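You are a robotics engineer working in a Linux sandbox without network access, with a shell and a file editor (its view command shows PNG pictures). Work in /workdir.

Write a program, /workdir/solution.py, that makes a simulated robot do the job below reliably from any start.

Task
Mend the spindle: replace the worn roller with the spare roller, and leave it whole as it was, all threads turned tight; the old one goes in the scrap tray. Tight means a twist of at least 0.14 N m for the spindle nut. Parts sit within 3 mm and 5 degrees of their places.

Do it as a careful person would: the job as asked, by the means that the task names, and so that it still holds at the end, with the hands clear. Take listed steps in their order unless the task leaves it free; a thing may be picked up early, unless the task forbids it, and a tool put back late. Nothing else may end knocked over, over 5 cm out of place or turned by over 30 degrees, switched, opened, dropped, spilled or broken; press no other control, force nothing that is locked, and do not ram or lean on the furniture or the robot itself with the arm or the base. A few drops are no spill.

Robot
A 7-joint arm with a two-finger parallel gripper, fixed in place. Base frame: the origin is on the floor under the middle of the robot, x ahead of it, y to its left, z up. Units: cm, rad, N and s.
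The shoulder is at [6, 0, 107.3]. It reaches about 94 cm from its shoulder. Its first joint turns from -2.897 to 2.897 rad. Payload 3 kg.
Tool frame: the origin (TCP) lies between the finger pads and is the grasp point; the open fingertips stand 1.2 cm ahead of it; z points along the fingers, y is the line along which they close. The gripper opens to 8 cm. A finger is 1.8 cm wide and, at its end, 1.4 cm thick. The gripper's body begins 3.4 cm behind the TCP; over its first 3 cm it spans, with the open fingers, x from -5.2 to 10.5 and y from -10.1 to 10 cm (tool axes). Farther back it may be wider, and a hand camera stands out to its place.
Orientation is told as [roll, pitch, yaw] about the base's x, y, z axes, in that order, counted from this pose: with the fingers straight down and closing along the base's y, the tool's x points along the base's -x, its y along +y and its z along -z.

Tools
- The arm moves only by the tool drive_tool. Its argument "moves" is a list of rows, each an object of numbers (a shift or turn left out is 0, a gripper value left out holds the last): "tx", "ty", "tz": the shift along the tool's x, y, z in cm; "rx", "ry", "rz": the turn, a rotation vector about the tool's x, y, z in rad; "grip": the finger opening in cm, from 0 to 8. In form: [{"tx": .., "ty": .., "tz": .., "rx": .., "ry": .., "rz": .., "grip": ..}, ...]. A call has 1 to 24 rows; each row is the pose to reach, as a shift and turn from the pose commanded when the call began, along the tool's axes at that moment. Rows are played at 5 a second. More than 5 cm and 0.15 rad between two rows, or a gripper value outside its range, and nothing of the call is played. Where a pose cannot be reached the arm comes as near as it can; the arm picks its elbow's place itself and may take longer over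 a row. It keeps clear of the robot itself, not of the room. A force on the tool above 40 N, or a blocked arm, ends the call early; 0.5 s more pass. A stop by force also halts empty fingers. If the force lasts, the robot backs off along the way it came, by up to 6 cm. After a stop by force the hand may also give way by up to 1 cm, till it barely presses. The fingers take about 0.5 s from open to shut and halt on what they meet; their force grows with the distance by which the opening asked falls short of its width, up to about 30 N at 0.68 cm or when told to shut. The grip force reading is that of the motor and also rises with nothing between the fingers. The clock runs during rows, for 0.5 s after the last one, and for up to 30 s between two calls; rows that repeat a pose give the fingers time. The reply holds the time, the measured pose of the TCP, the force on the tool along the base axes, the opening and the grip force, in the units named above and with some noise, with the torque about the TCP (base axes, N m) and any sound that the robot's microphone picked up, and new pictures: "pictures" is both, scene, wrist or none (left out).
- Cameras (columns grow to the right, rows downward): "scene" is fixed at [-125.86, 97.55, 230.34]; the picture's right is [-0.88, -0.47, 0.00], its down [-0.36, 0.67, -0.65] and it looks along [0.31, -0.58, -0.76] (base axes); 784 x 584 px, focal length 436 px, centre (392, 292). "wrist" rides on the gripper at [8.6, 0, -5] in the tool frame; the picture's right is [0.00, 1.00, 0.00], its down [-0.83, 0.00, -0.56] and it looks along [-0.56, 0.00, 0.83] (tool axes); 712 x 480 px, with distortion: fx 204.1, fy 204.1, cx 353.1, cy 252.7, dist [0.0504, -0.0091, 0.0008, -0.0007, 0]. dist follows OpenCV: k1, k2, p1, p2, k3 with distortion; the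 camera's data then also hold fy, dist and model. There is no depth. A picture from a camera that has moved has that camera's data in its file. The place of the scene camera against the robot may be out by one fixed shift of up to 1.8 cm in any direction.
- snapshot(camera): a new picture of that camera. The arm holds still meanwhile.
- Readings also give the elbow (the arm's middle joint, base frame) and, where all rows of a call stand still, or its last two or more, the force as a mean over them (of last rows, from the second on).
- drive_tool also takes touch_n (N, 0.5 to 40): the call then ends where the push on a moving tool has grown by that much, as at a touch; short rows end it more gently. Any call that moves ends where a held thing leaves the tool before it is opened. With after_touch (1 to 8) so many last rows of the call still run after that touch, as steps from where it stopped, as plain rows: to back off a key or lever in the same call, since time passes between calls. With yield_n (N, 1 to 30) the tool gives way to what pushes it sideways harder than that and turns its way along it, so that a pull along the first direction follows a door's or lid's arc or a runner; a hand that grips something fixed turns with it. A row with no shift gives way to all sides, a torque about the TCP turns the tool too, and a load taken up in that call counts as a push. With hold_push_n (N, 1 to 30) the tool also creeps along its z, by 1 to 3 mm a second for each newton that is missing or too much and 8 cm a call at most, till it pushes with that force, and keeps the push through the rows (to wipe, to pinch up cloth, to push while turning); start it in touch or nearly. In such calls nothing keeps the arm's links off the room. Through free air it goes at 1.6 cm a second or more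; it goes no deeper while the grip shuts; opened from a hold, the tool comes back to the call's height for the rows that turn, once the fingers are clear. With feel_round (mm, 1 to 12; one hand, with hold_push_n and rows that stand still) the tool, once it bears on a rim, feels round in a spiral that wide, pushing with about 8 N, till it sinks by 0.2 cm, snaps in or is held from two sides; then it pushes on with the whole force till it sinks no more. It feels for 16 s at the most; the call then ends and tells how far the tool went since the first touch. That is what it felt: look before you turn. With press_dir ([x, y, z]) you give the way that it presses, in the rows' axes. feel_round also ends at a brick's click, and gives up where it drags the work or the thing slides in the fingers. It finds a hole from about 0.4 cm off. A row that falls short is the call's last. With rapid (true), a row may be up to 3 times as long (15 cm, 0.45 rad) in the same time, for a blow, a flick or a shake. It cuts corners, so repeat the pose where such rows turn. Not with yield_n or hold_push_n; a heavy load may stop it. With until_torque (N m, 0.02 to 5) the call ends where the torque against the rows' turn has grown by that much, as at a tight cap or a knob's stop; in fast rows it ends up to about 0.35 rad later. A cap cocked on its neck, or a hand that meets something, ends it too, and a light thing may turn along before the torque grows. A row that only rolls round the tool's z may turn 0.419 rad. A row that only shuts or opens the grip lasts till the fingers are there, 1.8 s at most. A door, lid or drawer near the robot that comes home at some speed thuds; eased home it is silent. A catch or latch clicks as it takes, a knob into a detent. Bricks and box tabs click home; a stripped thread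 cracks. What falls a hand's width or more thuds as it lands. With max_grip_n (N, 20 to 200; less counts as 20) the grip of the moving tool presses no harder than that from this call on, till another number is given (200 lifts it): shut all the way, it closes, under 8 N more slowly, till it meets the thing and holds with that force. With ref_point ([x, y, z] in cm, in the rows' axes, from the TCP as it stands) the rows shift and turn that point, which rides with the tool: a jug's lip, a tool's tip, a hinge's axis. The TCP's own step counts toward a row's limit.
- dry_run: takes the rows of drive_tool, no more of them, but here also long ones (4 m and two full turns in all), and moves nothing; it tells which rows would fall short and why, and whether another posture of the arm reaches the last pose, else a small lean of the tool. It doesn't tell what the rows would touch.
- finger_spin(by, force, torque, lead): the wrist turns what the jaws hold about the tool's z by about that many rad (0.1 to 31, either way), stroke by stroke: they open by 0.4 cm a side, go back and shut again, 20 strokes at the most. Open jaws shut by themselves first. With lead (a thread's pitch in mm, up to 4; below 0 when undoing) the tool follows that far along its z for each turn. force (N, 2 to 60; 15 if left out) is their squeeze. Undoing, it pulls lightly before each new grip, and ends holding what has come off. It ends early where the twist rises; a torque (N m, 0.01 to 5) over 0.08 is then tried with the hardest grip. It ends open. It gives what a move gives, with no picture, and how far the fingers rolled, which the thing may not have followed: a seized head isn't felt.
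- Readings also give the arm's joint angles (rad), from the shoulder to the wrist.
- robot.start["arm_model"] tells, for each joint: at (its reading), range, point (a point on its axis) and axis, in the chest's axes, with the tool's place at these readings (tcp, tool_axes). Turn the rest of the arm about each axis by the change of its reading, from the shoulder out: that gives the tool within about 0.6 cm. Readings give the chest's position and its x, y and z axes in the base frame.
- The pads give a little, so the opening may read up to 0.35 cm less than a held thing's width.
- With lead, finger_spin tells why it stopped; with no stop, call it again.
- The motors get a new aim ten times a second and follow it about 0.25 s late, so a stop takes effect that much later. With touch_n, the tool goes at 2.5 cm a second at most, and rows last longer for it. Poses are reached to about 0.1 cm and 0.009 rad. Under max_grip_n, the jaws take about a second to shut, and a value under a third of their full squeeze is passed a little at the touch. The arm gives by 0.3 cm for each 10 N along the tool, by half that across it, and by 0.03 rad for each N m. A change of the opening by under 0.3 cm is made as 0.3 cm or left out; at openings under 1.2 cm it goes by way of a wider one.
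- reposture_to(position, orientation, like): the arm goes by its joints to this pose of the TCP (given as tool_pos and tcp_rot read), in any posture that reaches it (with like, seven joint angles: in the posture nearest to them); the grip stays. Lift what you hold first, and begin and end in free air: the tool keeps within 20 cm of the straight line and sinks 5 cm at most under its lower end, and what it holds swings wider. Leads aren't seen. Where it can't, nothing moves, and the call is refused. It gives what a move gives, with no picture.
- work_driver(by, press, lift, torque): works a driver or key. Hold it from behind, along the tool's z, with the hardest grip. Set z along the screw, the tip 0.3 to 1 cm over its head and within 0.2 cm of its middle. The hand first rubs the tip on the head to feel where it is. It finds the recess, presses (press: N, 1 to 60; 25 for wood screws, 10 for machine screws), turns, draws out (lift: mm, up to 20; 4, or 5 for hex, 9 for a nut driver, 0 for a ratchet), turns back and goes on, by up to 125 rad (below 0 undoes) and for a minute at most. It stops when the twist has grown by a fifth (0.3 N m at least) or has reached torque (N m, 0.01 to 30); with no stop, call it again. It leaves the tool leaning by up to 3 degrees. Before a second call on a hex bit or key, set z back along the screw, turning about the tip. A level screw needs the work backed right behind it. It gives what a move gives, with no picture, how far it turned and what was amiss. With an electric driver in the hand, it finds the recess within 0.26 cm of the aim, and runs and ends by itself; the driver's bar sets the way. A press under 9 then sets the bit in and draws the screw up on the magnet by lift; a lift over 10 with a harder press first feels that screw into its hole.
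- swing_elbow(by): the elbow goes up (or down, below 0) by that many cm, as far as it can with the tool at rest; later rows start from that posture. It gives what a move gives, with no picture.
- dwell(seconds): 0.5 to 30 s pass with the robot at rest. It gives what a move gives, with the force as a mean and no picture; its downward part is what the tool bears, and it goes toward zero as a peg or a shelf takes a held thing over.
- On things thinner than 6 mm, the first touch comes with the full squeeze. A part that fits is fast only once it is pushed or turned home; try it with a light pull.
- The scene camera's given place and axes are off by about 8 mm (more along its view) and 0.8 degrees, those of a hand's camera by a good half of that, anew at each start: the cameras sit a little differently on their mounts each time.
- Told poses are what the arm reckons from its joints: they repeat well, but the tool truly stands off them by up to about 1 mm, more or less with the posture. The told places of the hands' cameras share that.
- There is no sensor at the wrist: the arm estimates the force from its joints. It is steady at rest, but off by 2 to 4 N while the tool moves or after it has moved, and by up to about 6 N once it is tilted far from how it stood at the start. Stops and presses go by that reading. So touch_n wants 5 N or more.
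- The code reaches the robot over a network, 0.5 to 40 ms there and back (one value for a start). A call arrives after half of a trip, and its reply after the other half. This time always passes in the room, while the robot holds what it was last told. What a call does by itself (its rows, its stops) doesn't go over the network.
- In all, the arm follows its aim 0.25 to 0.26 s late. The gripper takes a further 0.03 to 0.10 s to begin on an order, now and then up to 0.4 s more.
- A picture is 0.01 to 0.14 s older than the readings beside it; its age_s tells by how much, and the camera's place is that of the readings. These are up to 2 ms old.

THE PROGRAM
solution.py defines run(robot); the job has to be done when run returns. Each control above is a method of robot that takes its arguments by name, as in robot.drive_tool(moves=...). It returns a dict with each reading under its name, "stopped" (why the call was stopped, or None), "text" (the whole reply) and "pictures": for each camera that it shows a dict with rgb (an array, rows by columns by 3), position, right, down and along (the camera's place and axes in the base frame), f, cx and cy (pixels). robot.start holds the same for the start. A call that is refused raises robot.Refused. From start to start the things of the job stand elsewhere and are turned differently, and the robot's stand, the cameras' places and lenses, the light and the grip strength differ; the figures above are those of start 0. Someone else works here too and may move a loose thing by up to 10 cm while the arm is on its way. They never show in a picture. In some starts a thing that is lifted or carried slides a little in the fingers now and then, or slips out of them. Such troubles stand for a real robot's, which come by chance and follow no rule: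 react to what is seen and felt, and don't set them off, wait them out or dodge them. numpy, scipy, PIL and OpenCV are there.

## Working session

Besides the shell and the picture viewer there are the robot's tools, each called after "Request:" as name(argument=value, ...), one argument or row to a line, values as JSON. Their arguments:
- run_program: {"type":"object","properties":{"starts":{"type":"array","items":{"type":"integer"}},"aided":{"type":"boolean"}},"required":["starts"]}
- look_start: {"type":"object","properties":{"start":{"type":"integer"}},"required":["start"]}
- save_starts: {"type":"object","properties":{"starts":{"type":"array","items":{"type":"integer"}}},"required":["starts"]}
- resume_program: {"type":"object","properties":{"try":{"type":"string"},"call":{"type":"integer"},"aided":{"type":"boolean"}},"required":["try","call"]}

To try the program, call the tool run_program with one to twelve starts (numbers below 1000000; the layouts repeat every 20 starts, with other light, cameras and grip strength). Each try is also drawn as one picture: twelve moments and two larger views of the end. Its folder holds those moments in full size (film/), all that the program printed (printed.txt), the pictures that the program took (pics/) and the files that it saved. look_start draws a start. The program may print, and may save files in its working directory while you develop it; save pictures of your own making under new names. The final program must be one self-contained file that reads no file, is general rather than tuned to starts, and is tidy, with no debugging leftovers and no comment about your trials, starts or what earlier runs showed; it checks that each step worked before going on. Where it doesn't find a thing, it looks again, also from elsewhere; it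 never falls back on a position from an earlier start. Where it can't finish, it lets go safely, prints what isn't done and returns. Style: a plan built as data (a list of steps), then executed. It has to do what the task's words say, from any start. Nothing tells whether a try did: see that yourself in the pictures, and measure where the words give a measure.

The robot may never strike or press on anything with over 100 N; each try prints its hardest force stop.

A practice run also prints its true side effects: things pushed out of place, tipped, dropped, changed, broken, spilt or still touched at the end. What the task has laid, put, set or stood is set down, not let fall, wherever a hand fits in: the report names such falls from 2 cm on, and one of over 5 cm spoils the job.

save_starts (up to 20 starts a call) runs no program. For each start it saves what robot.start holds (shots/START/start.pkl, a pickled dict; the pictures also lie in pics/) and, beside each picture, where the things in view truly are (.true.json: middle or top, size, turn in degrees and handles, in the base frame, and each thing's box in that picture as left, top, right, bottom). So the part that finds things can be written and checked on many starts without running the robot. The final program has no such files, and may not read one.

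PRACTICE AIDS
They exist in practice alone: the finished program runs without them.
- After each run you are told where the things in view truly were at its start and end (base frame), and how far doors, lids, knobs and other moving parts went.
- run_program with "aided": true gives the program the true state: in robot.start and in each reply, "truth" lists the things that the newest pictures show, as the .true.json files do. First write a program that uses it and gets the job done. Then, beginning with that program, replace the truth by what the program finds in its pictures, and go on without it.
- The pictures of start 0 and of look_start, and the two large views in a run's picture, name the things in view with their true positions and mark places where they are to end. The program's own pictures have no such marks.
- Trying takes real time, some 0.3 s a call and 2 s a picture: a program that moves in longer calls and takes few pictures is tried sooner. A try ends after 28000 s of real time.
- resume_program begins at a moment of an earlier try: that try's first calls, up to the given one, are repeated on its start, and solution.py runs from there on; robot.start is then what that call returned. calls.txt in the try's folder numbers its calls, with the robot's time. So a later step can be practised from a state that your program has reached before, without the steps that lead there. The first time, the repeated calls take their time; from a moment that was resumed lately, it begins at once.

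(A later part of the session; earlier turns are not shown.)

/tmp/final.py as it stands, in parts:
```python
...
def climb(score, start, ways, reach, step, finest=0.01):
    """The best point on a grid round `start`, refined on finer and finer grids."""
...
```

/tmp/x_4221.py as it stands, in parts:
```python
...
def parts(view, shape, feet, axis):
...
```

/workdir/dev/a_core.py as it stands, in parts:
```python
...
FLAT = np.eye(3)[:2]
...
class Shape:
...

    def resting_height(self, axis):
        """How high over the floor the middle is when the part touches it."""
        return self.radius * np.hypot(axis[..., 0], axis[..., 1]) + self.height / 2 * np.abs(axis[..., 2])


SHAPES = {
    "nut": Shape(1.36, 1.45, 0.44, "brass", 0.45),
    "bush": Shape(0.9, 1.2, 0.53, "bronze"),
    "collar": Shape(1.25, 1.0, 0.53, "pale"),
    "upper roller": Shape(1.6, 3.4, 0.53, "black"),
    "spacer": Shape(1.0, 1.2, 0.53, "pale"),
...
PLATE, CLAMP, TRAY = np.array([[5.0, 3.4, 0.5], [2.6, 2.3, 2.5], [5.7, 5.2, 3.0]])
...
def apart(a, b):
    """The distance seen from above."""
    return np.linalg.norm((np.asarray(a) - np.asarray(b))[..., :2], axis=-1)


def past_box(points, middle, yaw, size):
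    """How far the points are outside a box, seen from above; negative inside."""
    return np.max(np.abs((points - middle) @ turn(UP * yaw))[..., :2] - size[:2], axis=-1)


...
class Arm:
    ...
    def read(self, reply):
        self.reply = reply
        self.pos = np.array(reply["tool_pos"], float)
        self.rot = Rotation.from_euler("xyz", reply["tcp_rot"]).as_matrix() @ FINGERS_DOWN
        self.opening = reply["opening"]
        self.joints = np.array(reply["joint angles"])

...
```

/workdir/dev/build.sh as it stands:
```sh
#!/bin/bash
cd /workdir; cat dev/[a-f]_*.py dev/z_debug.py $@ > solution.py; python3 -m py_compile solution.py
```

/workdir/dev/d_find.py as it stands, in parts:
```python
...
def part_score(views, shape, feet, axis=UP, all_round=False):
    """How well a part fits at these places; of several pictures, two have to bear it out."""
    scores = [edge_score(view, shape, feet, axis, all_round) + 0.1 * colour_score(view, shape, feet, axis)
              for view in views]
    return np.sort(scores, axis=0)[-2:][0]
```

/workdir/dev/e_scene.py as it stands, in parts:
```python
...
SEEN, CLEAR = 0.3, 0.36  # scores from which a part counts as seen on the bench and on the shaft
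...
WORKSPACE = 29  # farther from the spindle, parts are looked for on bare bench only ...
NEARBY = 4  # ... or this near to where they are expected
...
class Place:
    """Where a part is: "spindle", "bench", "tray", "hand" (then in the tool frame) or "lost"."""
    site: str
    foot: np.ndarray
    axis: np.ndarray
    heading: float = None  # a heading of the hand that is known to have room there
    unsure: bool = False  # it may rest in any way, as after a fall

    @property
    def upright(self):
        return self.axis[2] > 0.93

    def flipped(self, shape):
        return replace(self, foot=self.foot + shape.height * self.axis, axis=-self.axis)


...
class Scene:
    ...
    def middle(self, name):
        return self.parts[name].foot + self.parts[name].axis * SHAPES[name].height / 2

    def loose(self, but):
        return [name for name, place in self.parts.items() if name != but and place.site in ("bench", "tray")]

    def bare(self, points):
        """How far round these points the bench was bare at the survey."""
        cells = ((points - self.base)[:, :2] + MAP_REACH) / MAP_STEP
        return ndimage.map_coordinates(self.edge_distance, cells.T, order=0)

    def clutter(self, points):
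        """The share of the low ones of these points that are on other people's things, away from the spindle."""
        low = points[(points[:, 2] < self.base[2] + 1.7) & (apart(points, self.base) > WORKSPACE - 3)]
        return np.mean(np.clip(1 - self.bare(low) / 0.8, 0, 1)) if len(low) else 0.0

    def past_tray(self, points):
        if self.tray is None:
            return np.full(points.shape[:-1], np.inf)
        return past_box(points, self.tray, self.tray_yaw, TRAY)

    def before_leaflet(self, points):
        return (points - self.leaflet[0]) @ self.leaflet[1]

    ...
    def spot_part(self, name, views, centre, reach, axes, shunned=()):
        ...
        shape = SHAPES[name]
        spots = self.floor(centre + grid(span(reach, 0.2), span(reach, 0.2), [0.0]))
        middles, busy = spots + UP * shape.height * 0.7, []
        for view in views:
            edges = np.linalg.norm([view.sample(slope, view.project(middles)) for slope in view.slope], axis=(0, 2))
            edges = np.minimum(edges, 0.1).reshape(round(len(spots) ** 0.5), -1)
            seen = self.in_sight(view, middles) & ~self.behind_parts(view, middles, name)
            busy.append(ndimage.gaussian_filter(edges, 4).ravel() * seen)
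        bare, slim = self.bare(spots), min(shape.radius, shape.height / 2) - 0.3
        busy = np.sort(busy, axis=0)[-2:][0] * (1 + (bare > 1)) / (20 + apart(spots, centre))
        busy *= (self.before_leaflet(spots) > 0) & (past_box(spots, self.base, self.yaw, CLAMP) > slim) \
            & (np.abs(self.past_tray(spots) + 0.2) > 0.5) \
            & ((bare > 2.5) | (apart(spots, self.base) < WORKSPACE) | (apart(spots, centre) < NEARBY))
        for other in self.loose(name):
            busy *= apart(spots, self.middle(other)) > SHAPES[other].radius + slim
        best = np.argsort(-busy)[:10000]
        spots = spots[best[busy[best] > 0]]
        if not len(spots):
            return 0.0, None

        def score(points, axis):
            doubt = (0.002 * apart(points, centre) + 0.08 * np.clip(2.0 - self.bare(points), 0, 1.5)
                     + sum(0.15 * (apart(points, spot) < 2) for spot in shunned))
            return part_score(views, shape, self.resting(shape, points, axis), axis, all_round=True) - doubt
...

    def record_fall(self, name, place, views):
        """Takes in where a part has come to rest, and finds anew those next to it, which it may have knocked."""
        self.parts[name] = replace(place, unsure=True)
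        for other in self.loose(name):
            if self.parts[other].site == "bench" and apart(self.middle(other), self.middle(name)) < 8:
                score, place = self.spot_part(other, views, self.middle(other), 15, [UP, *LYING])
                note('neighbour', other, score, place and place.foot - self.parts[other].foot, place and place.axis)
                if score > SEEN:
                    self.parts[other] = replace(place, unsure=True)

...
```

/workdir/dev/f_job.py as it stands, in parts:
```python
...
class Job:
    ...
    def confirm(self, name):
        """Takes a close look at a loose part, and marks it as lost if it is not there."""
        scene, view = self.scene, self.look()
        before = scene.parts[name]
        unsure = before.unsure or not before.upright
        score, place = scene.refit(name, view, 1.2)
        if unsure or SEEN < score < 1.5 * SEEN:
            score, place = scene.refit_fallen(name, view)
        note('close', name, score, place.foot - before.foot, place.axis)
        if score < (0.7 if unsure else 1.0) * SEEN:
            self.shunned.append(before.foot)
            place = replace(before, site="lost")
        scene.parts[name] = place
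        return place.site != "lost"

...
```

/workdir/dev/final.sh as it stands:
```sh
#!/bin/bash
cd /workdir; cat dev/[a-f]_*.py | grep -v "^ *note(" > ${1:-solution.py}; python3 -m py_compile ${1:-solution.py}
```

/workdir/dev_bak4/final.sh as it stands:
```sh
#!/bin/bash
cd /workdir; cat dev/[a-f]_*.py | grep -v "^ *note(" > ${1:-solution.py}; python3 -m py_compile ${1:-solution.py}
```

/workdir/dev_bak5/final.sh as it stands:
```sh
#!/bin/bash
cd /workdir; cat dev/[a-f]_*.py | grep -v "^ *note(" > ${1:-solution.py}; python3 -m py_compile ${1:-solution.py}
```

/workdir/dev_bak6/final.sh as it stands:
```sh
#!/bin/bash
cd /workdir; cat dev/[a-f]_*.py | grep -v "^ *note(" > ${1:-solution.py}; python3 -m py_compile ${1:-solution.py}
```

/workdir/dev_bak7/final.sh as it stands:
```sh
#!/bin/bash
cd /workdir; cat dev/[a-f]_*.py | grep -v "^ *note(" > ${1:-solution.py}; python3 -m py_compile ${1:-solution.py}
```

```bash
cd /workdir; grep -h "neighbour" runs/0[34]*/notes.txt | cut -c1-120 | head -60; ls runs | tail -15; cat dev/h_drop.py
```

```text
c124 p25 t375 neighbour bush 0.577 [0.14 0.06 0.00] [0.00 0.00 1.00]
c222 p43 t589 neighbour bush 0.664 [-0.10 0.07 0.00] [0.00 0.00 1.00]
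c82 p20 t287 neighbour spare roller 0.545 [0.07 -0.03 0.00] [0.00 0.00 1.00]
c201 p51 t535 neighbour nut 0.662 [0.04 0.00 0.00] [0.00 0.00 1.00]
c148 p40 t470 neighbour nut 0.577 [0.04 0.04 0.00] [0.00 0.00 1.00]
c310 p83 t817 neighbour upper roller 0.654 [0.01 0.01 0.00] [0.00 0.00 1.00]
c341 p95 t893 neighbour upper roller 0.667 [-0.03 -0.01 0.00] [0.00 0.00 1.00]
c373 p107 t969 neighbour upper roller 0.693 [-0.06 0.01 0.00] [0.00 0.00 1.00]
c410 p124 t1040 neighbour collar 0.402 [0.02 0.03 0.00] [0.00 0.00 1.00]
c428 p129 t1096 neighbour collar 0.547 [0.11 -0.06 0.00] [0.00 0.00 1.00]
c448 p134 t1151 neighbour collar 0.537 [-0.14 0.03 0.00] [0.00 0.00 1.00]
c334 p84 t874 neighbour collar 0.372 [-1.07 1.51 -1.25] [0.00 0.00 1.00]
c170 p41 t483 neighbour collar 0.616 [-0.11 0.01 0.00] [0.00 0.00 1.00]
c210 p55 t594 neighbour nut 0.654 [-0.08 0.06 0.00] [0.00 0.00 1.00]
c252 p69 t722 neighbour upper roller 0.690 [-0.16 0.08 0.00] [0.00 0.00 1.00]
c279 p81 t810 neighbour upper roller 0.685 [0.04 0.00 0.00] [0.00 0.00 1.00]
c320 p94 t916 neighbour upper roller 0.667 [0.14 0.35 0.00] [0.00 0.00 1.00]
c360 p107 t1028 neighbour upper roller 0.676 [0.26 0.11 0.00] [0.00 0.00 1.00]
c396 p121 t1132 neighbour upper roller 0.675 [0.02 0.01 0.00] [0.00 0.00 1.00]
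c429 p134 t1220 neighbour bush 0.618 [-0.16 0.10 0.00] [0.00 0.00 1.00]
c429 p134 t1220 neighbour upper roller 0.687 [0.01 -0.02 0.00] [0.00 0.00 1.00]
c456 p146 t1318 neighbour bush 0.354 [-0.11 -0.25 0.90] [0.00 1.00 0.00]
c456 p146 t1318 neighbour upper roller 0.682 [0.05 -0.06 0.00] [0.00 0.00 1.00]
c609 p177 t1650 neighbour collar 0.728 [-0.01 0.02 0.00] [0.00 0.00 1.00]
c633 p182 t1726 neighbour collar 0.681 [-0.05 -0.01 0.00] [0.00 0.00 1.00]
c664 p189 t1824 neighbour collar 0.614 [0.02 0.02 0.00] [0.00 0.00 1.00]
c688 p194 t1898 neighbour collar 0.702 [-0.02 -0.04 0.00] [0.00 0.00 1.00]
c711 p199 t1966 neighbour collar 0.732 [0.02 0.05 0.00] [0.00 0.00 1.00]
c154 p35 t446 neighbour nut 0.660 [0.04 -0.06 0.00] [0.00 0.00 1.00]
c154 p35 t446 neighbour bush 0.638 [0.06 -0.01 0.00] [0.00 0.00 1.00]
c130 p29 t377 neighbour bush 0.676 [0.12 0.06 0.00] [0.00 0.00 1.00]
c151 p34 t435 neighbour collar 0.498 [-0.01 0.27 0.00] [0.00 0.00 1.00]
040_start3036
040_start3037
040_start3039
041_start2113
041_start2118
041_start3041
041_start3042
041_start3045
041_start3046
041_start3048
041_start3049
041_start3051
041_start3054
041_start3056
041_start3057

# ---- development only: forced drops
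_RNG=np.random.default_rng(); _S=dict(count=None,n={})
_close=Job.close_on
def _cl(self,name,hold):
    _close(self,name,hold)
    on_spindle=apart(self.arm.pos,self.scene.top)<2
    _S['count']=None
    if _S['n'].get((name,on_spindle),0)<1 and _RNG.random()<0.75:
        _S['count']=int(_RNG.integers(1,22 if on_spindle else 30)); _S['key']=(name,on_spindle)
Job.close_on=_cl
_call2=Arm.call
def _c2(self,control,**k):
    job=JOB[0]
    if control=='drive_tool' and job and job.held and self.held_width>0 and _S['count']:
        rows=k['moves']
        for i,r in enumerate(rows):
            p=self.aim_pos+self.aim_rot@np.array([r['tx'],r['ty'],r['tz']])
            foot=p+self.aim_rot@job.scene.parts[job.held].foot
            if foot[2]>job.scene.top[2]+0.2 or (apart(foot,job.scene.top)>2 and p[2]>job.scene.base[2]+12):
                _S['count']-=1
                if _S['count']==0:
                    rows[i]['grip']=self.held_width+1.5; k['moves']=rows[:i+3]
                    _S['n'][_S['key']]=_S['n'].get(_S['key'],0)+1
                    _call2(self,control,**k)
                    note('FORCED',job.held,foot-job.scene.top)
                    raise Slipped('forced')
    return _call2(self,control,**k)
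Arm.call=_c2
```

```bash
cd /workdir; cp -r dev dev_bak8; python3 - <<'EOF'
p='dev/e_scene.py'; s=open(p).read()
old='''        bare, slim = self.bare(spots), min(shape.radius, shape.height / 2) - 0.3
        busy = np.sort(busy, axis=0)[-2:][0] * (1 + (bare > 1)) / (20 + apart(spots, centre))
        busy *= (self.before_leaflet(spots) > 0) & (past_box(spots, self.base, self.yaw, CLAMP) > slim) \\
            & (np.abs(self.past_tray(spots) + 0.2) > 0.5) \\
            & ((bare > 2.5) | (apart(spots, self.base) < WORKSPACE) | (apart(spots, centre) < NEARBY))
        for other in self.loose(name):
            busy *= apart(spots, self.middle(other)) > SHAPES[other].radius + slim
'''
new='''        bare = self.bare(spots)
        busy = np.sort(busy, axis=0)[-2:][0] * (1 + (bare > 1)) / (20 + apart(spots, centre))
        busy *= (self.before_leaflet(spots) > 0) & (past_box(spots, self.base, self.yaw, CLAMP) > shape.slim) \\
            & (np.abs(self.past_tray(spots) + 0.2) > 0.5) & self.vacant(spots, name) \\
            & ((bare > 2.5) | (apart(spots, self.base) < WORKSPACE) | (apart(spots, centre) < NEARBY))
'''
assert old in s; s=s.replace(old,new)
old='''    def clutter(self, points):'''
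new='''    def vacant(self, spots, name):
        """Whether the other loose parts leave room for a part's middle at these spots."""
        return np.all([apart(spots, self.middle(other)) > SHAPES[other].radius + SHAPES[name].slim
                       for other in self.loose(name)], axis=0)

    def clutter(self, points):'''
assert old in s; s=s.replace(old,new)
old='''    def record_fall(self, name, place, views):
        """Takes in where a part has come to rest, and finds anew those next to it, which it may have knocked."""
        self.parts[name] = replace(place, unsure=True)
        for other in self.loose(name):
            if self.parts[other].site == "bench" and apart(self.middle(other), self.middle(name)) < 8:
'''
new='''    def in_place(self, name, views):
        """Whether a loose part shows clearly where it was."""
        place = self.parts[name]
        return climb(lambda feet: part_score(views, SHAPES[name], feet, place.axis, all_round=True),
                     place.foot, FLAT, 0.3, 0.1, 0.1)[1] > 1.5 * SEEN

    def record_fall(self, name, place, views):
        """Takes in where a part has come to rest, and finds anew those next to it that it has knocked."""
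        self.parts[name] = replace(place, unsure=True)
        for other in self.loose(name):
            if self.parts[other].site == "bench" and apart(self.middle(other), self.middle(name)) < 8 \\
                    and not self.in_place(other, views):
'''
assert old in s; s=s.replace(old,new)
open(p,'w').write(s)

p='dev/a_core.py'; s=open(p).read()
old='''    def resting_height(self, axis):'''
new='''    @property
    def slim(self):
        """A little less than the nearest that its middle can come to another thing."""
        return min(self.radius, self.height / 2) - 0.3

    def resting_height(self, axis):'''
assert old in s; s=s.replace(old,new); open(p,'w').write(s)

p='dev/f_job.py'; s=open(p).read()
old='''        if score < (0.7 if unsure else 1.0) * SEEN:
            self.shunned.append(before.foot)
'''
new='''        middle = place.foot + place.axis * SHAPES[name].height / 2
        if score < (0.7 if unsure else 1.0) * SEEN or (unsure and not scene.vacant(middle, name)):
            self.shunned.append(before.foot)
'''
assert old in s; s=s.replace(old,new); open(p,'w').write(s)
EOF
dev/build.sh dev/h_drop.py; python3 -c "
import numpy as np
print(np.all([],axis=0), (np.array([True,False]) & np.all([],axis=0)))"
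```

```text
True [ True False]
```

Request:
run_program(
  starts=[4001,4006,4010,4013,4015,4019],
  aided=true,
)

```text
start 4001: the program ran to its end; ended at 985 s after 397 calls; force stops 0; side effects: none; picture: runs/042_start4001/film.png
truly, at the start (base frame, cm): rubber roller middle [14.3, 56.7, 79.3], turned -45.0 degrees; spare roller middle [33.4, 38.1, 75.7], turned 23.0 degrees; nylon spacer middle [14.3, 56.7, 86.2], turned -45.0 degrees; rubber roller middle [14.3, 56.7, 88.5], turned -45.0 degrees; steel collar middle [14.3, 56.7, 90.7], turned -45.0 degrees; bronze bush middle [14.3, 56.7, 91.8], turned -45.0 degrees; spindle nut middle [14.3, 56.7, 93.1], turned -45.0 degrees; worn roller middle [14.3, 56.7, 83.9], turned -45.0 degrees; scrap tray top [3.7, 67.3, 74.4], turned -45.0 degrees
truly, at the end (base frame, cm): rubber roller middle [14.3, 56.7, 79.3], turned -45.0 degrees; spare roller middle [14.3, 56.7, 83.9], turned 51.0 degrees; rubber roller middle [14.3, 56.7, 88.5], turned -51.0 degrees; steel collar middle [14.3, 56.7, 90.7], turned -48.0 degrees; bronze bush middle [14.2, 56.7, 91.8], turned -46.0 degrees; spindle nut middle [14.3, 56.7, 93.1], turned 36.0 degrees; worn roller middle [3.3, 67.1, 76.1], turned -35.0 degrees; scrap tray top [3.7, 67.3, 74.4], turned -45.0 degrees; scrap tray middle [3.7, 67.3, 75.5], turned -45.0 degrees
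truly, parts that move: brown mailer left outer wall turns from 90 (shut) to 0 (open) degrees: -0 at the start, -0 to -0 on the way, -0 at the end; brown mailer left wall top turns from 90 (shut) to 0 (open) degrees: 0 at the start, 0 to 0 on the way, 0 at the end; brown mailer left inner wall turns from 90 (shut) to 0 (open) degrees: 0 at the start, 0 to 0 on the way, 0 at the end; brown mailer left back ear turns from 90 (shut) to 0 (open) degrees: 0 at the start, 0 to 0 on the way, 0 at the end; brown mailer left front ear turns from 90 (shut) to 0 (open) degrees: -0 at the start, -0 to -0 on the way, -0 at the end; brown mailer left lid wing turns from 90 (shut) to 0 (open) degrees: 0 at the start, 0 to 0 on the way, 0 at the end; brown mailer back wall turns from 90 (shut) to 0 (open) degrees: -0 at the start, -0 to -0 on the way, -0 at the end; brown mailer front wall turns from 90 (shut) to 0 (open) degrees: 0 at the start, 0 to 0 on the way, 0 at the end
The spindle is mended.

start 4006: the program ran to its end; ended at 1351 s after 611 calls; force stops 0; side effects: sp worn was dropped, not set down; picture: runs/042_start4006/film.png
truly, at the start (base frame, cm): rubber roller middle [20.0, 70.2, 79.3], turned 0.0 degrees; spare roller middle [9.0, 71.4, 75.7], turned -105.0 degrees; rubber roller middle [20.0, 70.2, 88.5], turned 0.0 degrees; steel collar middle [20.0, 70.2, 90.7], turned 0.0 degrees; bronze bush middle [20.0, 70.2, 91.8], turned 0.0 degrees; spindle nut middle [20.0, 70.2, 93.1], turned 0.0 degrees; worn roller middle [20.0, 70.2, 83.9], turned 0.0 degrees; scrap tray top [36.7, 72.5, 74.4], turned 154.0 degrees
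truly, at the end (base frame, cm): rubber roller middle [20.0, 70.2, 79.3], turned 0.0 degrees; nylon spacer middle [20.0, 70.2, 81.6], turned 0.0 degrees; spare roller middle [20.0, 70.2, 83.9], turned -75.0 degrees; nylon spacer middle [-6.5, 96.3, 74.9], turned 61.0 degrees; rubber roller middle [9.6, 56.6, 75.7], turned 15.0 degrees; steel collar middle [15.5, 67.6, 75.1], turned 4.0 degrees; bronze bush middle [26.0, 56.7, 74.6], turned -1.0 degrees; spindle nut middle [18.3, 58.1, 74.7], turned 6.0 degrees; worn roller middle [36.4, 72.2, 76.1], turned 23.0 degrees; scrap tray top [36.7, 72.7, 74.4], turned 154.0 degrees; scrap tray middle [36.7, 72.7, 75.5], turned 154.0 degrees
truly, parts that move: brown mailer left inner wall turns from 90 (shut) to 0 (open) degrees: 0 at the start, 0 to 0 on the way, 0 at the end; brown mailer left wall top turns from 90 (shut) to 0 (open) degrees: 0 at the start, 0 to 0 on the way, 0 at the end; brown mailer left outer wall turns from 90 (shut) to 0 (open) degrees: -0 at the start, -0 to -0 on the way, -0 at the end; brown mailer left back ear turns from 90 (shut) to 0 (open) degrees: 0 at the start, 0 to 0 on the way, 0 at the end
Stopped: the fingers missed the spacer. Not done: put back the spacer; put back the upper roller; put back the collar; put back the bush; screw the nut tight; check the tray; take the hand away

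start 4010: the program ran to its end; ended at 1552 s after 661 calls; force stops 0; side effects: sp worn was dropped, not set down; picture: runs/042_start4010/film.png
truly, at the start (base frame, cm): rubber roller middle [35.5, 56.7, 79.3], turned -45.0 degrees; nylon spacer middle [35.5, 56.7, 81.6], turned -45.0 degrees; spare roller middle [50.1, 44.9, 75.7], turned 6.0 degrees; nylon spacer middle [35.5, 56.7, 86.2], turned -45.0 degrees; rubber roller middle [35.5, 56.7, 88.5], turned -45.0 degrees; steel collar middle [35.5, 56.7, 90.7], turned -45.0 degrees; bronze bush middle [35.5, 56.7, 91.8], turned -45.0 degrees; spindle nut middle [35.5, 56.7, 93.1], turned -45.0 degrees; worn roller middle [35.5, 56.7, 83.9], turned -45.0 degrees; scrap tray top [24.9, 67.3, 74.4], turned -45.0 degrees
truly, at the end (base frame, cm): rubber roller middle [35.5, 56.7, 79.3], turned -45.0 degrees; spare roller middle [35.5, 56.7, 83.9], turned -121.0 degrees; rubber roller middle [35.5, 56.7, 88.5], turned -60.0 degrees; steel collar middle [35.5, 56.7, 90.7], turned -44.0 degrees; bronze bush middle [35.5, 56.8, 91.8], turned 23.0 degrees; spindle nut middle [35.5, 56.7, 93.1], turned -71.0 degrees; worn roller middle [23.6, 68.2, 76.1], turned -61.0 degrees; scrap tray top [24.0, 68.2, 74.4], turned -45.0 degrees; scrap tray middle [24.0, 68.2, 75.5], turned -45.0 degrees
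truly, parts that move: brown mailer left front ear turns from 90 (shut) to 0 (open) degrees: -0 at the start, -0 to -0 on the way, -0 at the end; brown mailer left inner wall turns from 90 (shut) to 0 (open) degrees: 0 at the start, 0 to 0 on the way, 0 at the end; brown mailer left wall top turns from 90 (shut) to 0 (open) degrees: 0 at the start, 0 to 0 on the way, 0 at the end; brown mailer left outer wall turns from 90 (shut) to 0 (open) degrees: -0 at the start, -0 to -0 on the way, -0 at the end; brown mailer left back ear turns from 90 (shut) to 0 (open) degrees: 0 at the start, 0 to 0 on the way, 0 at the end
The spindle is mended.

start 4013: the program ran to its end; ended at 1161 s after 461 calls; force stops 0; side effects: none; picture: runs/042_start4013/film.png
truly, at the start (base frame, cm): rubber roller middle [60.2, 50.0, 79.3], turned -90.0 degrees; spare roller middle [50.4, 36.0, 75.7], turned 131.0 degrees; nylon spacer middle [60.2, 50.0, 86.2], turned -90.0 degrees; rubber roller middle [60.2, 50.0, 88.5], turned -90.0 degrees; steel collar middle [60.2, 50.0, 90.7], turned -90.0 degrees; bronze bush middle [60.2, 50.0, 91.8], turned -90.0 degrees; spindle nut middle [60.2, 50.0, 93.1], turned -90.0 degrees; worn roller middle [60.2, 50.0, 83.9], turned -90.0 degrees; scrap tray top [60.2, 65.0, 74.4], turned -90.0 degrees; jotter middle [49.7, 15.5, 74.8], turned -87.0 degrees
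truly, at the end (base frame, cm): rubber roller middle [60.2, 50.0, 79.3], turned -90.0 degrees; spare roller middle [60.2, 50.0, 83.9], turned -35.0 degrees; rubber roller middle [60.2, 50.0, 88.5], turned 177.0 degrees; steel collar middle [60.2, 50.0, 90.7], turned -95.0 degrees; bronze bush middle [60.2, 50.0, 91.8], turned -96.0 degrees; spindle nut middle [60.2, 50.0, 93.1], turned -94.0 degrees; worn roller middle [60.1, 64.9, 76.1], turned -60.0 degrees; scrap tray top [60.3, 65.1, 74.4], turned -90.0 degrees; scrap tray middle [60.3, 65.1, 75.5], turned -90.0 degrees
truly, parts that move: brown mailer left outer wall turns from 90 (shut) to 0 (open) degrees: -0 at the start, -0 to -0 on the way, -0 at the end; brown mailer left front ear turns from 90 (shut) to 0 (open) degrees: -0 at the start, -0 to -0 on the way, -0 at the end; brown mailer front wall turns from 90 (shut) to 0 (open) degrees: 0 at the start, 0 to 0 on the way, 0 at the end; brown mailer left wall top turns from 90 (shut) to 0 (open) degrees: 0 at the start, 0 to 0 on the way, 0 at the end; brown mailer left back ear turns from 90 (shut) to 0 (open) degrees: 0 at the start, 0 to 0 on the way, 0 at the end; brown mailer left inner wall turns from 90 (shut) to 0 (open) degrees: 0 at the start, 0 to 0 on the way, 0 at the end; brown mailer back wall turns from 90 (shut) to 0 (open) degrees: -0 at the start, -0 to -0 on the way, -0 at the end
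The spindle is mended.

start 4015: the program ran to its end; ended at 1234 s after 498 calls; force stops 0; side effects: sp worn was dropped, not set down; picture: runs/042_start4015/film.png
truly, at the start (base frame, cm): rubber roller middle [75.2, -5.0, 79.3], turned -90.0 degrees; spare roller middle [76.6, -27.7, 75.7], turned -154.0 degrees; rubber roller middle [75.2, -5.0, 88.5], turned -90.0 degrees; spindle nut middle [75.2, -5.0, 93.1], turned -90.0 degrees; worn roller middle [75.2, -5.0, 83.9], turned -90.0 degrees; scrap tray top [75.2, 10.0, 74.4], turned -90.0 degrees
truly, at the end (base frame, cm): rubber roller middle [75.2, -5.0, 79.3], turned -90.0 degrees; spare roller middle [75.2, -5.0, 83.9], turned -155.0 degrees; rubber roller middle [75.2, -5.0, 88.5], turned -103.0 degrees; steel collar middle [75.2, -5.0, 90.7], turned -100.0 degrees; bronze bush middle [75.2, -5.0, 91.8], turned -44.0 degrees; spindle nut middle [75.2, -5.0, 93.1], turned 123.0 degrees; worn roller middle [74.7, 10.2, 76.1], turned -27.0 degrees; scrap tray top [75.1, 10.0, 74.4], turned -90.0 degrees; scrap tray middle [75.1, 10.0, 75.5], turned -90.0 degrees
truly, parts that move: brown mailer left inner wall turns from 90 (shut) to 0 (open) degrees: 0 at the start, 0 to 0 on the way, 0 at the end; brown mailer left wall top turns from 90 (shut) to 0 (open) degrees: 0 at the start, 0 to 0 on the way, 0 at the end; brown mailer left outer wall turns from 90 (shut) to 0 (open) degrees: -0 at the start, -0 to -0 on the way, -0 at the end; brown mailer left front ear turns from 90 (shut) to 0 (open) degrees: -0 at the start, -0 to -0 on the way, -0 at the end; brown mailer left back ear turns from 90 (shut) to 0 (open) degrees: 0 at the start, 0 to 0 on the way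, 0 at the end; brown mailer left lid wing turns from 90 (shut) to 0 (open) degrees: 0 at the start, 0 to 0 on the way, 0 at the end
The spindle is mended.

start 4019: the program ran to its end; ended at 1176 s after 465 calls; force stops 0; side effects: sp worn was dropped, not set down; picture: runs/042_start4019/film.png
truly, at the start (base frame, cm): rubber roller middle [49.6, 49.6, 79.3], turned -45.0 degrees; spare roller middle [61.1, 35.7, 75.7], turned -34.0 degrees; rubber roller middle [49.6, 49.6, 88.5], turned -45.0 degrees; steel collar middle [49.6, 49.6, 90.7], turned -45.0 degrees; bronze bush middle [49.6, 49.6, 91.8], turned -45.0 degrees; spindle nut middle [49.6, 49.6, 93.1], turned -45.0 degrees; worn roller middle [49.6, 49.6, 83.9], turned -45.0 degrees; scrap tray top [39.0, 60.2, 74.4], turned -45.0 degrees
truly, at the end (base frame, cm): rubber roller middle [49.6, 49.6, 79.3], turned -45.0 degrees; spare roller middle [49.6, 49.7, 83.9], turned -23.0 degrees; rubber roller middle [49.6, 49.7, 88.5], turned 35.0 degrees; steel collar middle [49.6, 49.7, 90.7], turned 89.0 degrees; bronze bush middle [49.6, 49.6, 91.8], turned -23.0 degrees; spindle nut middle [49.6, 49.6, 93.1], turned -54.0 degrees; worn roller middle [39.0, 62.1, 76.0], turned 54.0 degrees; scrap tray top [38.9, 60.3, 74.4], turned -45.0 degrees; scrap tray middle [38.9, 60.3, 75.5], turned -45.0 degrees
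truly, parts that move: brown mailer left inner wall turns from 90 (shut) to 0 (open) degrees: 0 at the start, 0 to 0 on the way, 0 at the end; brown mailer left outer wall turns from 90 (shut) to 0 (open) degrees: -0 at the start, -0 to -0 on the way, -0 at the end; brown mailer left front ear turns from 90 (shut) to 0 (open) degrees: -0 at the start, -0 to -0 on the way, -0 at the end; brown mailer left back ear turns from 90 (shut) to 0 (open) degrees: 0 at the start, 0 to 0 on the way, 0 at the end; brown mailer left wall top turns from 90 (shut) to 0 (open) degrees: 0 at the start, 0 to 0 on the way, 0 at the end
The spindle is mended.
```

```bash
cd /workdir; grep -v "peck\|choose\| tray " runs/042_start4006/notes.txt | cut -c1-170 | sed -n '/FORCED spacer/,$p' | tail -70
```

```text
c304 p69 t710 novelty 0.124 [41.20 78.40 74.98]
c310 p71 t717 astray spacer [41.20 78.40 74.98] 2 0.111 [42.58 80.95 74.98] [1.00 0.00 0.00]
c310 p71 t717 novelty 0.114 [26.40 74.00 74.98]
c316 p74 t723 astray spacer [26.40 74.00 74.98] 3 0.146 [23.96 72.61 75.48] [1.00 0.00 0.00]
c318 p75 t727 search spacer 0.299 [15.77 58.18 74.98] [1.00 0.00 0.00]
c318 p75 t727 neighbour upper roller 0.087 [0.82 2.61 0.00] [0.00 0.00 1.00]
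c324 p77 t765 close spacer 0.204 [0.76 0.08 -1.00] [0.00 0.00 1.00]
c332 p80 t779 search spacer 0.252 [10.04 58.11 74.98] [0.26 0.97 0.00]
c341 p84 t799 novelty 0.164 [22.00 79.20 74.98]
c345 p86 t806 astray spacer [22.00 79.20 74.98] 2 0.112 [21.01 82.43 74.98] [1.00 0.00 0.00]
c345 p86 t806 novelty 0.151 [39.20 79.60 74.98]
c351 p88 t813 astray spacer [39.20 79.60 74.98] 2 0.104 [42.14 81.19 74.98] [0.97 0.26 0.00]
c351 p88 t813 novelty 0.116 [26.40 74.00 74.98]
c357 p91 t820 astray spacer [26.40 74.00 74.98] 3 0.136 [25.00 72.42 75.48] [-0.97 0.26 0.00]
c359 p92 t823 search spacer 0.248 [12.51 40.92 74.98] [1.00 0.00 0.00]
c361 p93 t834 search spacer 0.231 [12.41 54.49 74.98] [-0.97 0.26 0.00]
c366 p95 t858 close spacer 0.371 [0.03 -0.66 -0.00] [0.99 -0.15 0.06]
c375 p98 t868 search spacer 0.261 [10.59 54.95 74.98] [0.87 0.50 0.00]
c384 p102 t889 novelty 0.157 [22.00 79.20 74.98]
c390 p104 t899 astray spacer [22.00 79.20 74.98] 2 0.121 [24.73 76.83 74.98] [0.00 1.00 0.00]
c390 p104 t899 novelty 0.126 [40.80 78.80 74.98]
c394 p106 t903 astray spacer [40.80 78.80 74.98] 2 0.113 [44.52 79.76 74.98] [-0.71 0.71 0.00]
c394 p106 t903 novelty 0.111 [26.40 74.00 74.98]
c400 p109 t910 astray spacer [26.40 74.00 74.98] 3 0.149 [23.87 72.65 75.48] [1.00 0.00 0.00]
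c402 p110 t914 search spacer 0.261 [10.59 54.95 74.98] [0.87 0.50 0.00]
c402 p110 t914 TROUBLE spacer there is no room for the hand at the spacer
c408 p113 t931 search spacer 0.232 [16.93 67.52 75.48] [1.00 0.00 0.00]
c417 p117 t953 novelty 0.185 [40.00 79.20 74.98]
c423 p119 t964 astray spacer [40.00 79.20 74.98] 2 0.107 [41.48 81.37 74.98] [1.00 0.00 0.00]
c423 p119 t964 novelty 0.185 [21.60 78.40 74.98]
c429 p122 t971 astray spacer [21.60 78.40 74.98] 3 0.117 [24.39 76.97 74.98] [0.71 0.71 0.00]
c429 p122 t971 novelty 0.131 [44.00 77.20 74.98]
c433 p124 t977 astray spacer [44.00 77.20 74.98] 2 0.114 [39.84 73.29 74.38] [0.00 0.00 1.00]
c435 p125 t980 search spacer 0.232 [16.93 67.52 75.48] [1.00 0.00 0.00]
c437 p126 t994 search spacer 0.248 [26.90 55.49 74.98] [-0.71 0.71 0.00]
c442 p128 t1020 close spacer 0.418 [-0.98 1.30 -1.00] [0.00 0.00 1.00]
c449 p131 t1029 search spacer 0.276 [20.05 56.21 74.98] [-0.71 0.71 0.00]
c458 p135 t1051 novelty 0.163 [21.60 78.40 74.98]
c464 p138 t1060 astray spacer [21.60 78.40 74.98] 3 0.122 [22.41 78.14 74.98] [-0.71 0.71 0.00]
c464 p138 t1060 novelty 0.119 [39.60 79.20 74.98]
c470 p140 t1067 astray spacer [39.60 79.20 74.98] 2 0.112 [38.11 82.71 74.98] [0.50 0.87 0.00]
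c470 p140 t1067 novelty 0.116 [30.00 76.40 74.98]
c476 p143 t1074 astray spacer [30.00 76.40 74.98] 3 0.128 [29.01 78.07 74.98] [0.71 0.71 0.00]
c478 p144 t1077 search spacer 0.256 [20.17 56.41 74.98] [-0.71 0.71 0.00]
c483 p146 t1100 close spacer 0.337 [0.54 -0.38 -1.00] [0.00 0.00 1.00]
c491 p146 t1122 closed 2.000 0.000 24.800 [-0.30 1.30 0.40] [1.10 0.67 0.08 2.05 1.39 0.71 0.62]
c492 p146 t1123 TROUBLE spacer the fingers missed the spacer
c502 p149 t1138 search spacer 0.284 [20.15 56.36 74.98] [-0.71 0.71 0.00]
c511 p153 t1158 novelty 0.157 [22.00 79.20 74.98]
c517 p155 t1168 astray spacer [22.00 79.20 74.98] 2 0.110 [25.50 77.20 74.98] [-0.26 0.97 0.00]
c517 p155 t1168 novelty 0.109 [40.80 78.80 74.98]
c521 p157 t1172 astray spacer [40.80 78.80 74.98] 2 0.102 [40.58 81.61 74.98] [0.97 0.26 0.00]
c521 p157 t1172 novelty 0.104 [26.40 74.00 74.98]
c527 p160 t1178 astray spacer [26.40 74.00 74.98] 3 0.176 [23.93 72.48 75.48] [1.00 0.00 0.00]
c529 p161 t1181 search spacer 0.284 [20.15 56.36 74.98] [-0.71 0.71 0.00]
c534 p163 t1204 close spacer 0.316 [0.42 -0.38 -1.00] [0.00 0.00 1.00]
c541 p163 t1213 closed 2.000 0.000 24.000 [1.20 0.10 -0.30] [1.47 0.65 -0.14 2.06 0.18 0.44 -1.17]
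c542 p163 t1214 TROUBLE spacer the fingers missed the spacer
c549 p166 t1223 search spacer 0.286 [20.12 56.37 74.98] [-0.71 0.71 0.00]
c554 p168 t1246 close spacer 0.313 [0.26 -0.50 -1.00] [0.00 0.00 1.00]
c561 p168 t1254 closed 2.000 0.000 23.800 [1.40 2.00 -0.70] [1.32 0.64 -0.01 2.08 1.16 0.43 -2.12]
c562 p168 t1256 TROUBLE spacer the fingers missed the spacer
c569 p171 t1265 search spacer 0.303 [20.13 56.35 74.98] [-0.71 0.71 0.00]
c574 p173 t1288 close spacer 0.297 [0.27 -0.83 0.14] [0.80 0.59 -0.12]
c582 p173 t1305 closed 1.200 0.000 23.800 [1.20 0.10 0.30] [1.49 0.65 -0.17 2.06 0.23 0.45 -1.06]
c583 p173 t1307 TROUBLE spacer the fingers missed the spacer
c590 p176 t1316 search spacer 0.296 [20.15 56.28 74.98] [-0.71 0.71 0.00]
c595 p178 t1340 close spacer 0.304 [0.11 -0.51 -0.00] [0.80 0.60 0.00]
c601 p178 t1347 closed 1.200 0.000 23.700 [0.50 0.80 0.40] [1.36 0.64 -0.04 2.09 1.26 0.38 -2.06]
c602 p178 t1348 TROUBLE spacer the fingers missed the spacer
```

View /workdir/runs/042_start4006/film.png

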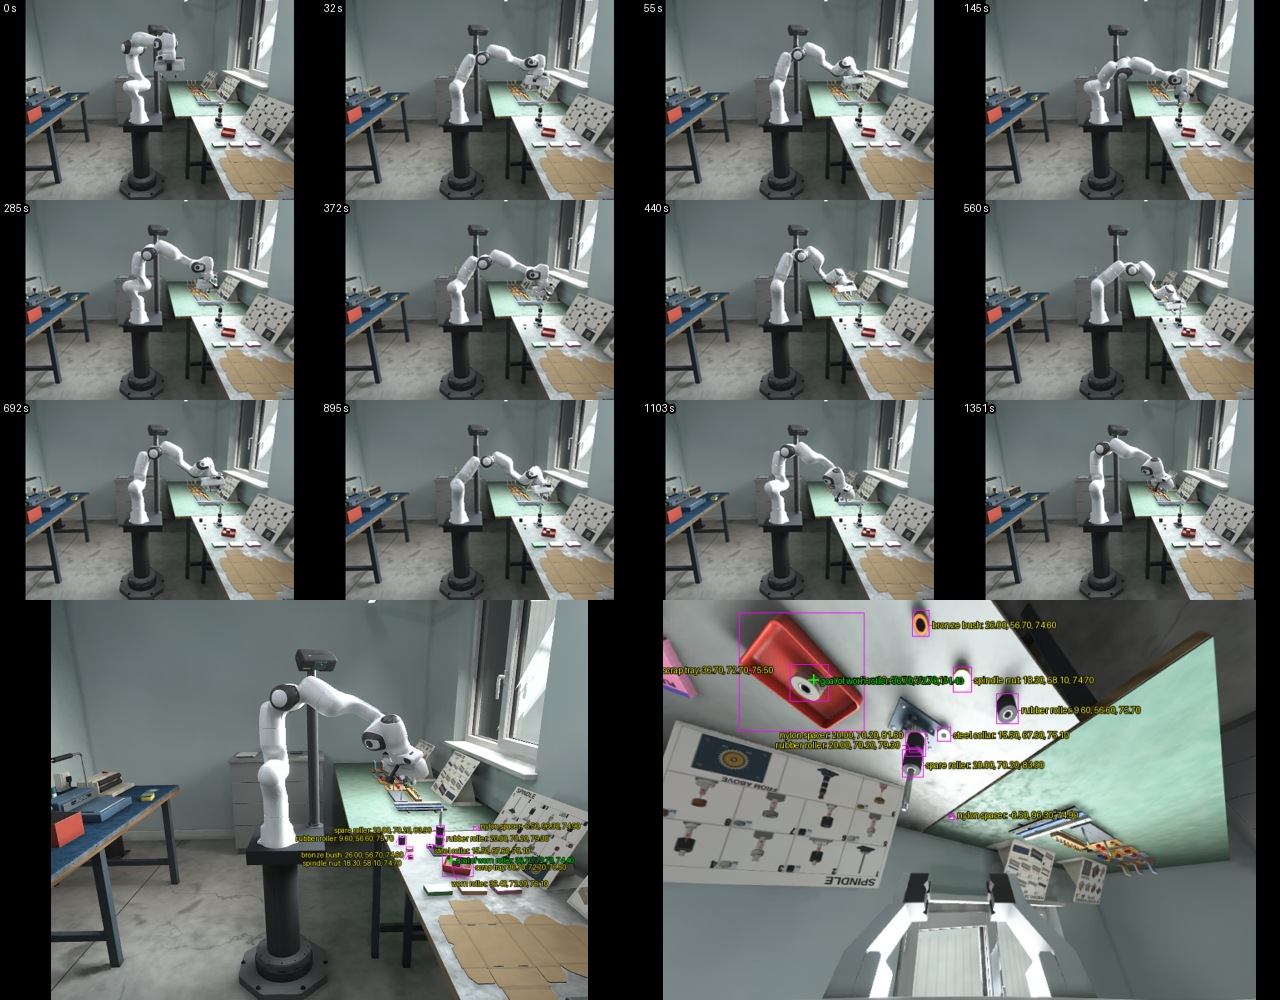

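```bash
cd /workdir; dev/final.sh; wc -l solution.py; awk 'length>120{print FILENAME": "FNR": "length}' solution.py; grep -n "note\|truth\|pickle\|open(\|debug\|start [0-9]\|trial" solution.py; python3 -m pyflakes solution.py 2>&1 | head; python3 - <<'EOF'
import ast,re
src=open('/workdir/solution.py').read()
t=ast.parse(src)
names=set()
for n in ast.walk(t):
    if isinstance(n,(ast.FunctionDef,ast.ClassDef)): names.add(n.name)
    if isinstance(n,ast.Assign):
        for g in n.targets:
            for m in ast.walk(g):
                if isinstance(m,ast.Name): names.add(m.id)
                if isinstance(m,ast.Attribute): names.add(m.attr)
for n in sorted(names):
    if len(re.findall(r'\b'+re.escape(n)+r'\b',src))<2: print('unused',n)
# locals assigned but never read
for f in ast.walk(t):
    if isinstance(f,ast.FunctionDef):
        st={m.id for m in ast.walk(f) if isinstance(m,ast.Name) and isinstance(m.ctx,ast.Store)}
        ld={m.id for m in ast.walk(f) if isinstance(m,ast.Name) and isinstance(m.ctx,ast.Load)}
        if st-ld-{'_'}: print(f.name,st-ld-{'_'})
EOF
```

```text
1661 solution.py
python3.13: No module named pyflakes
```

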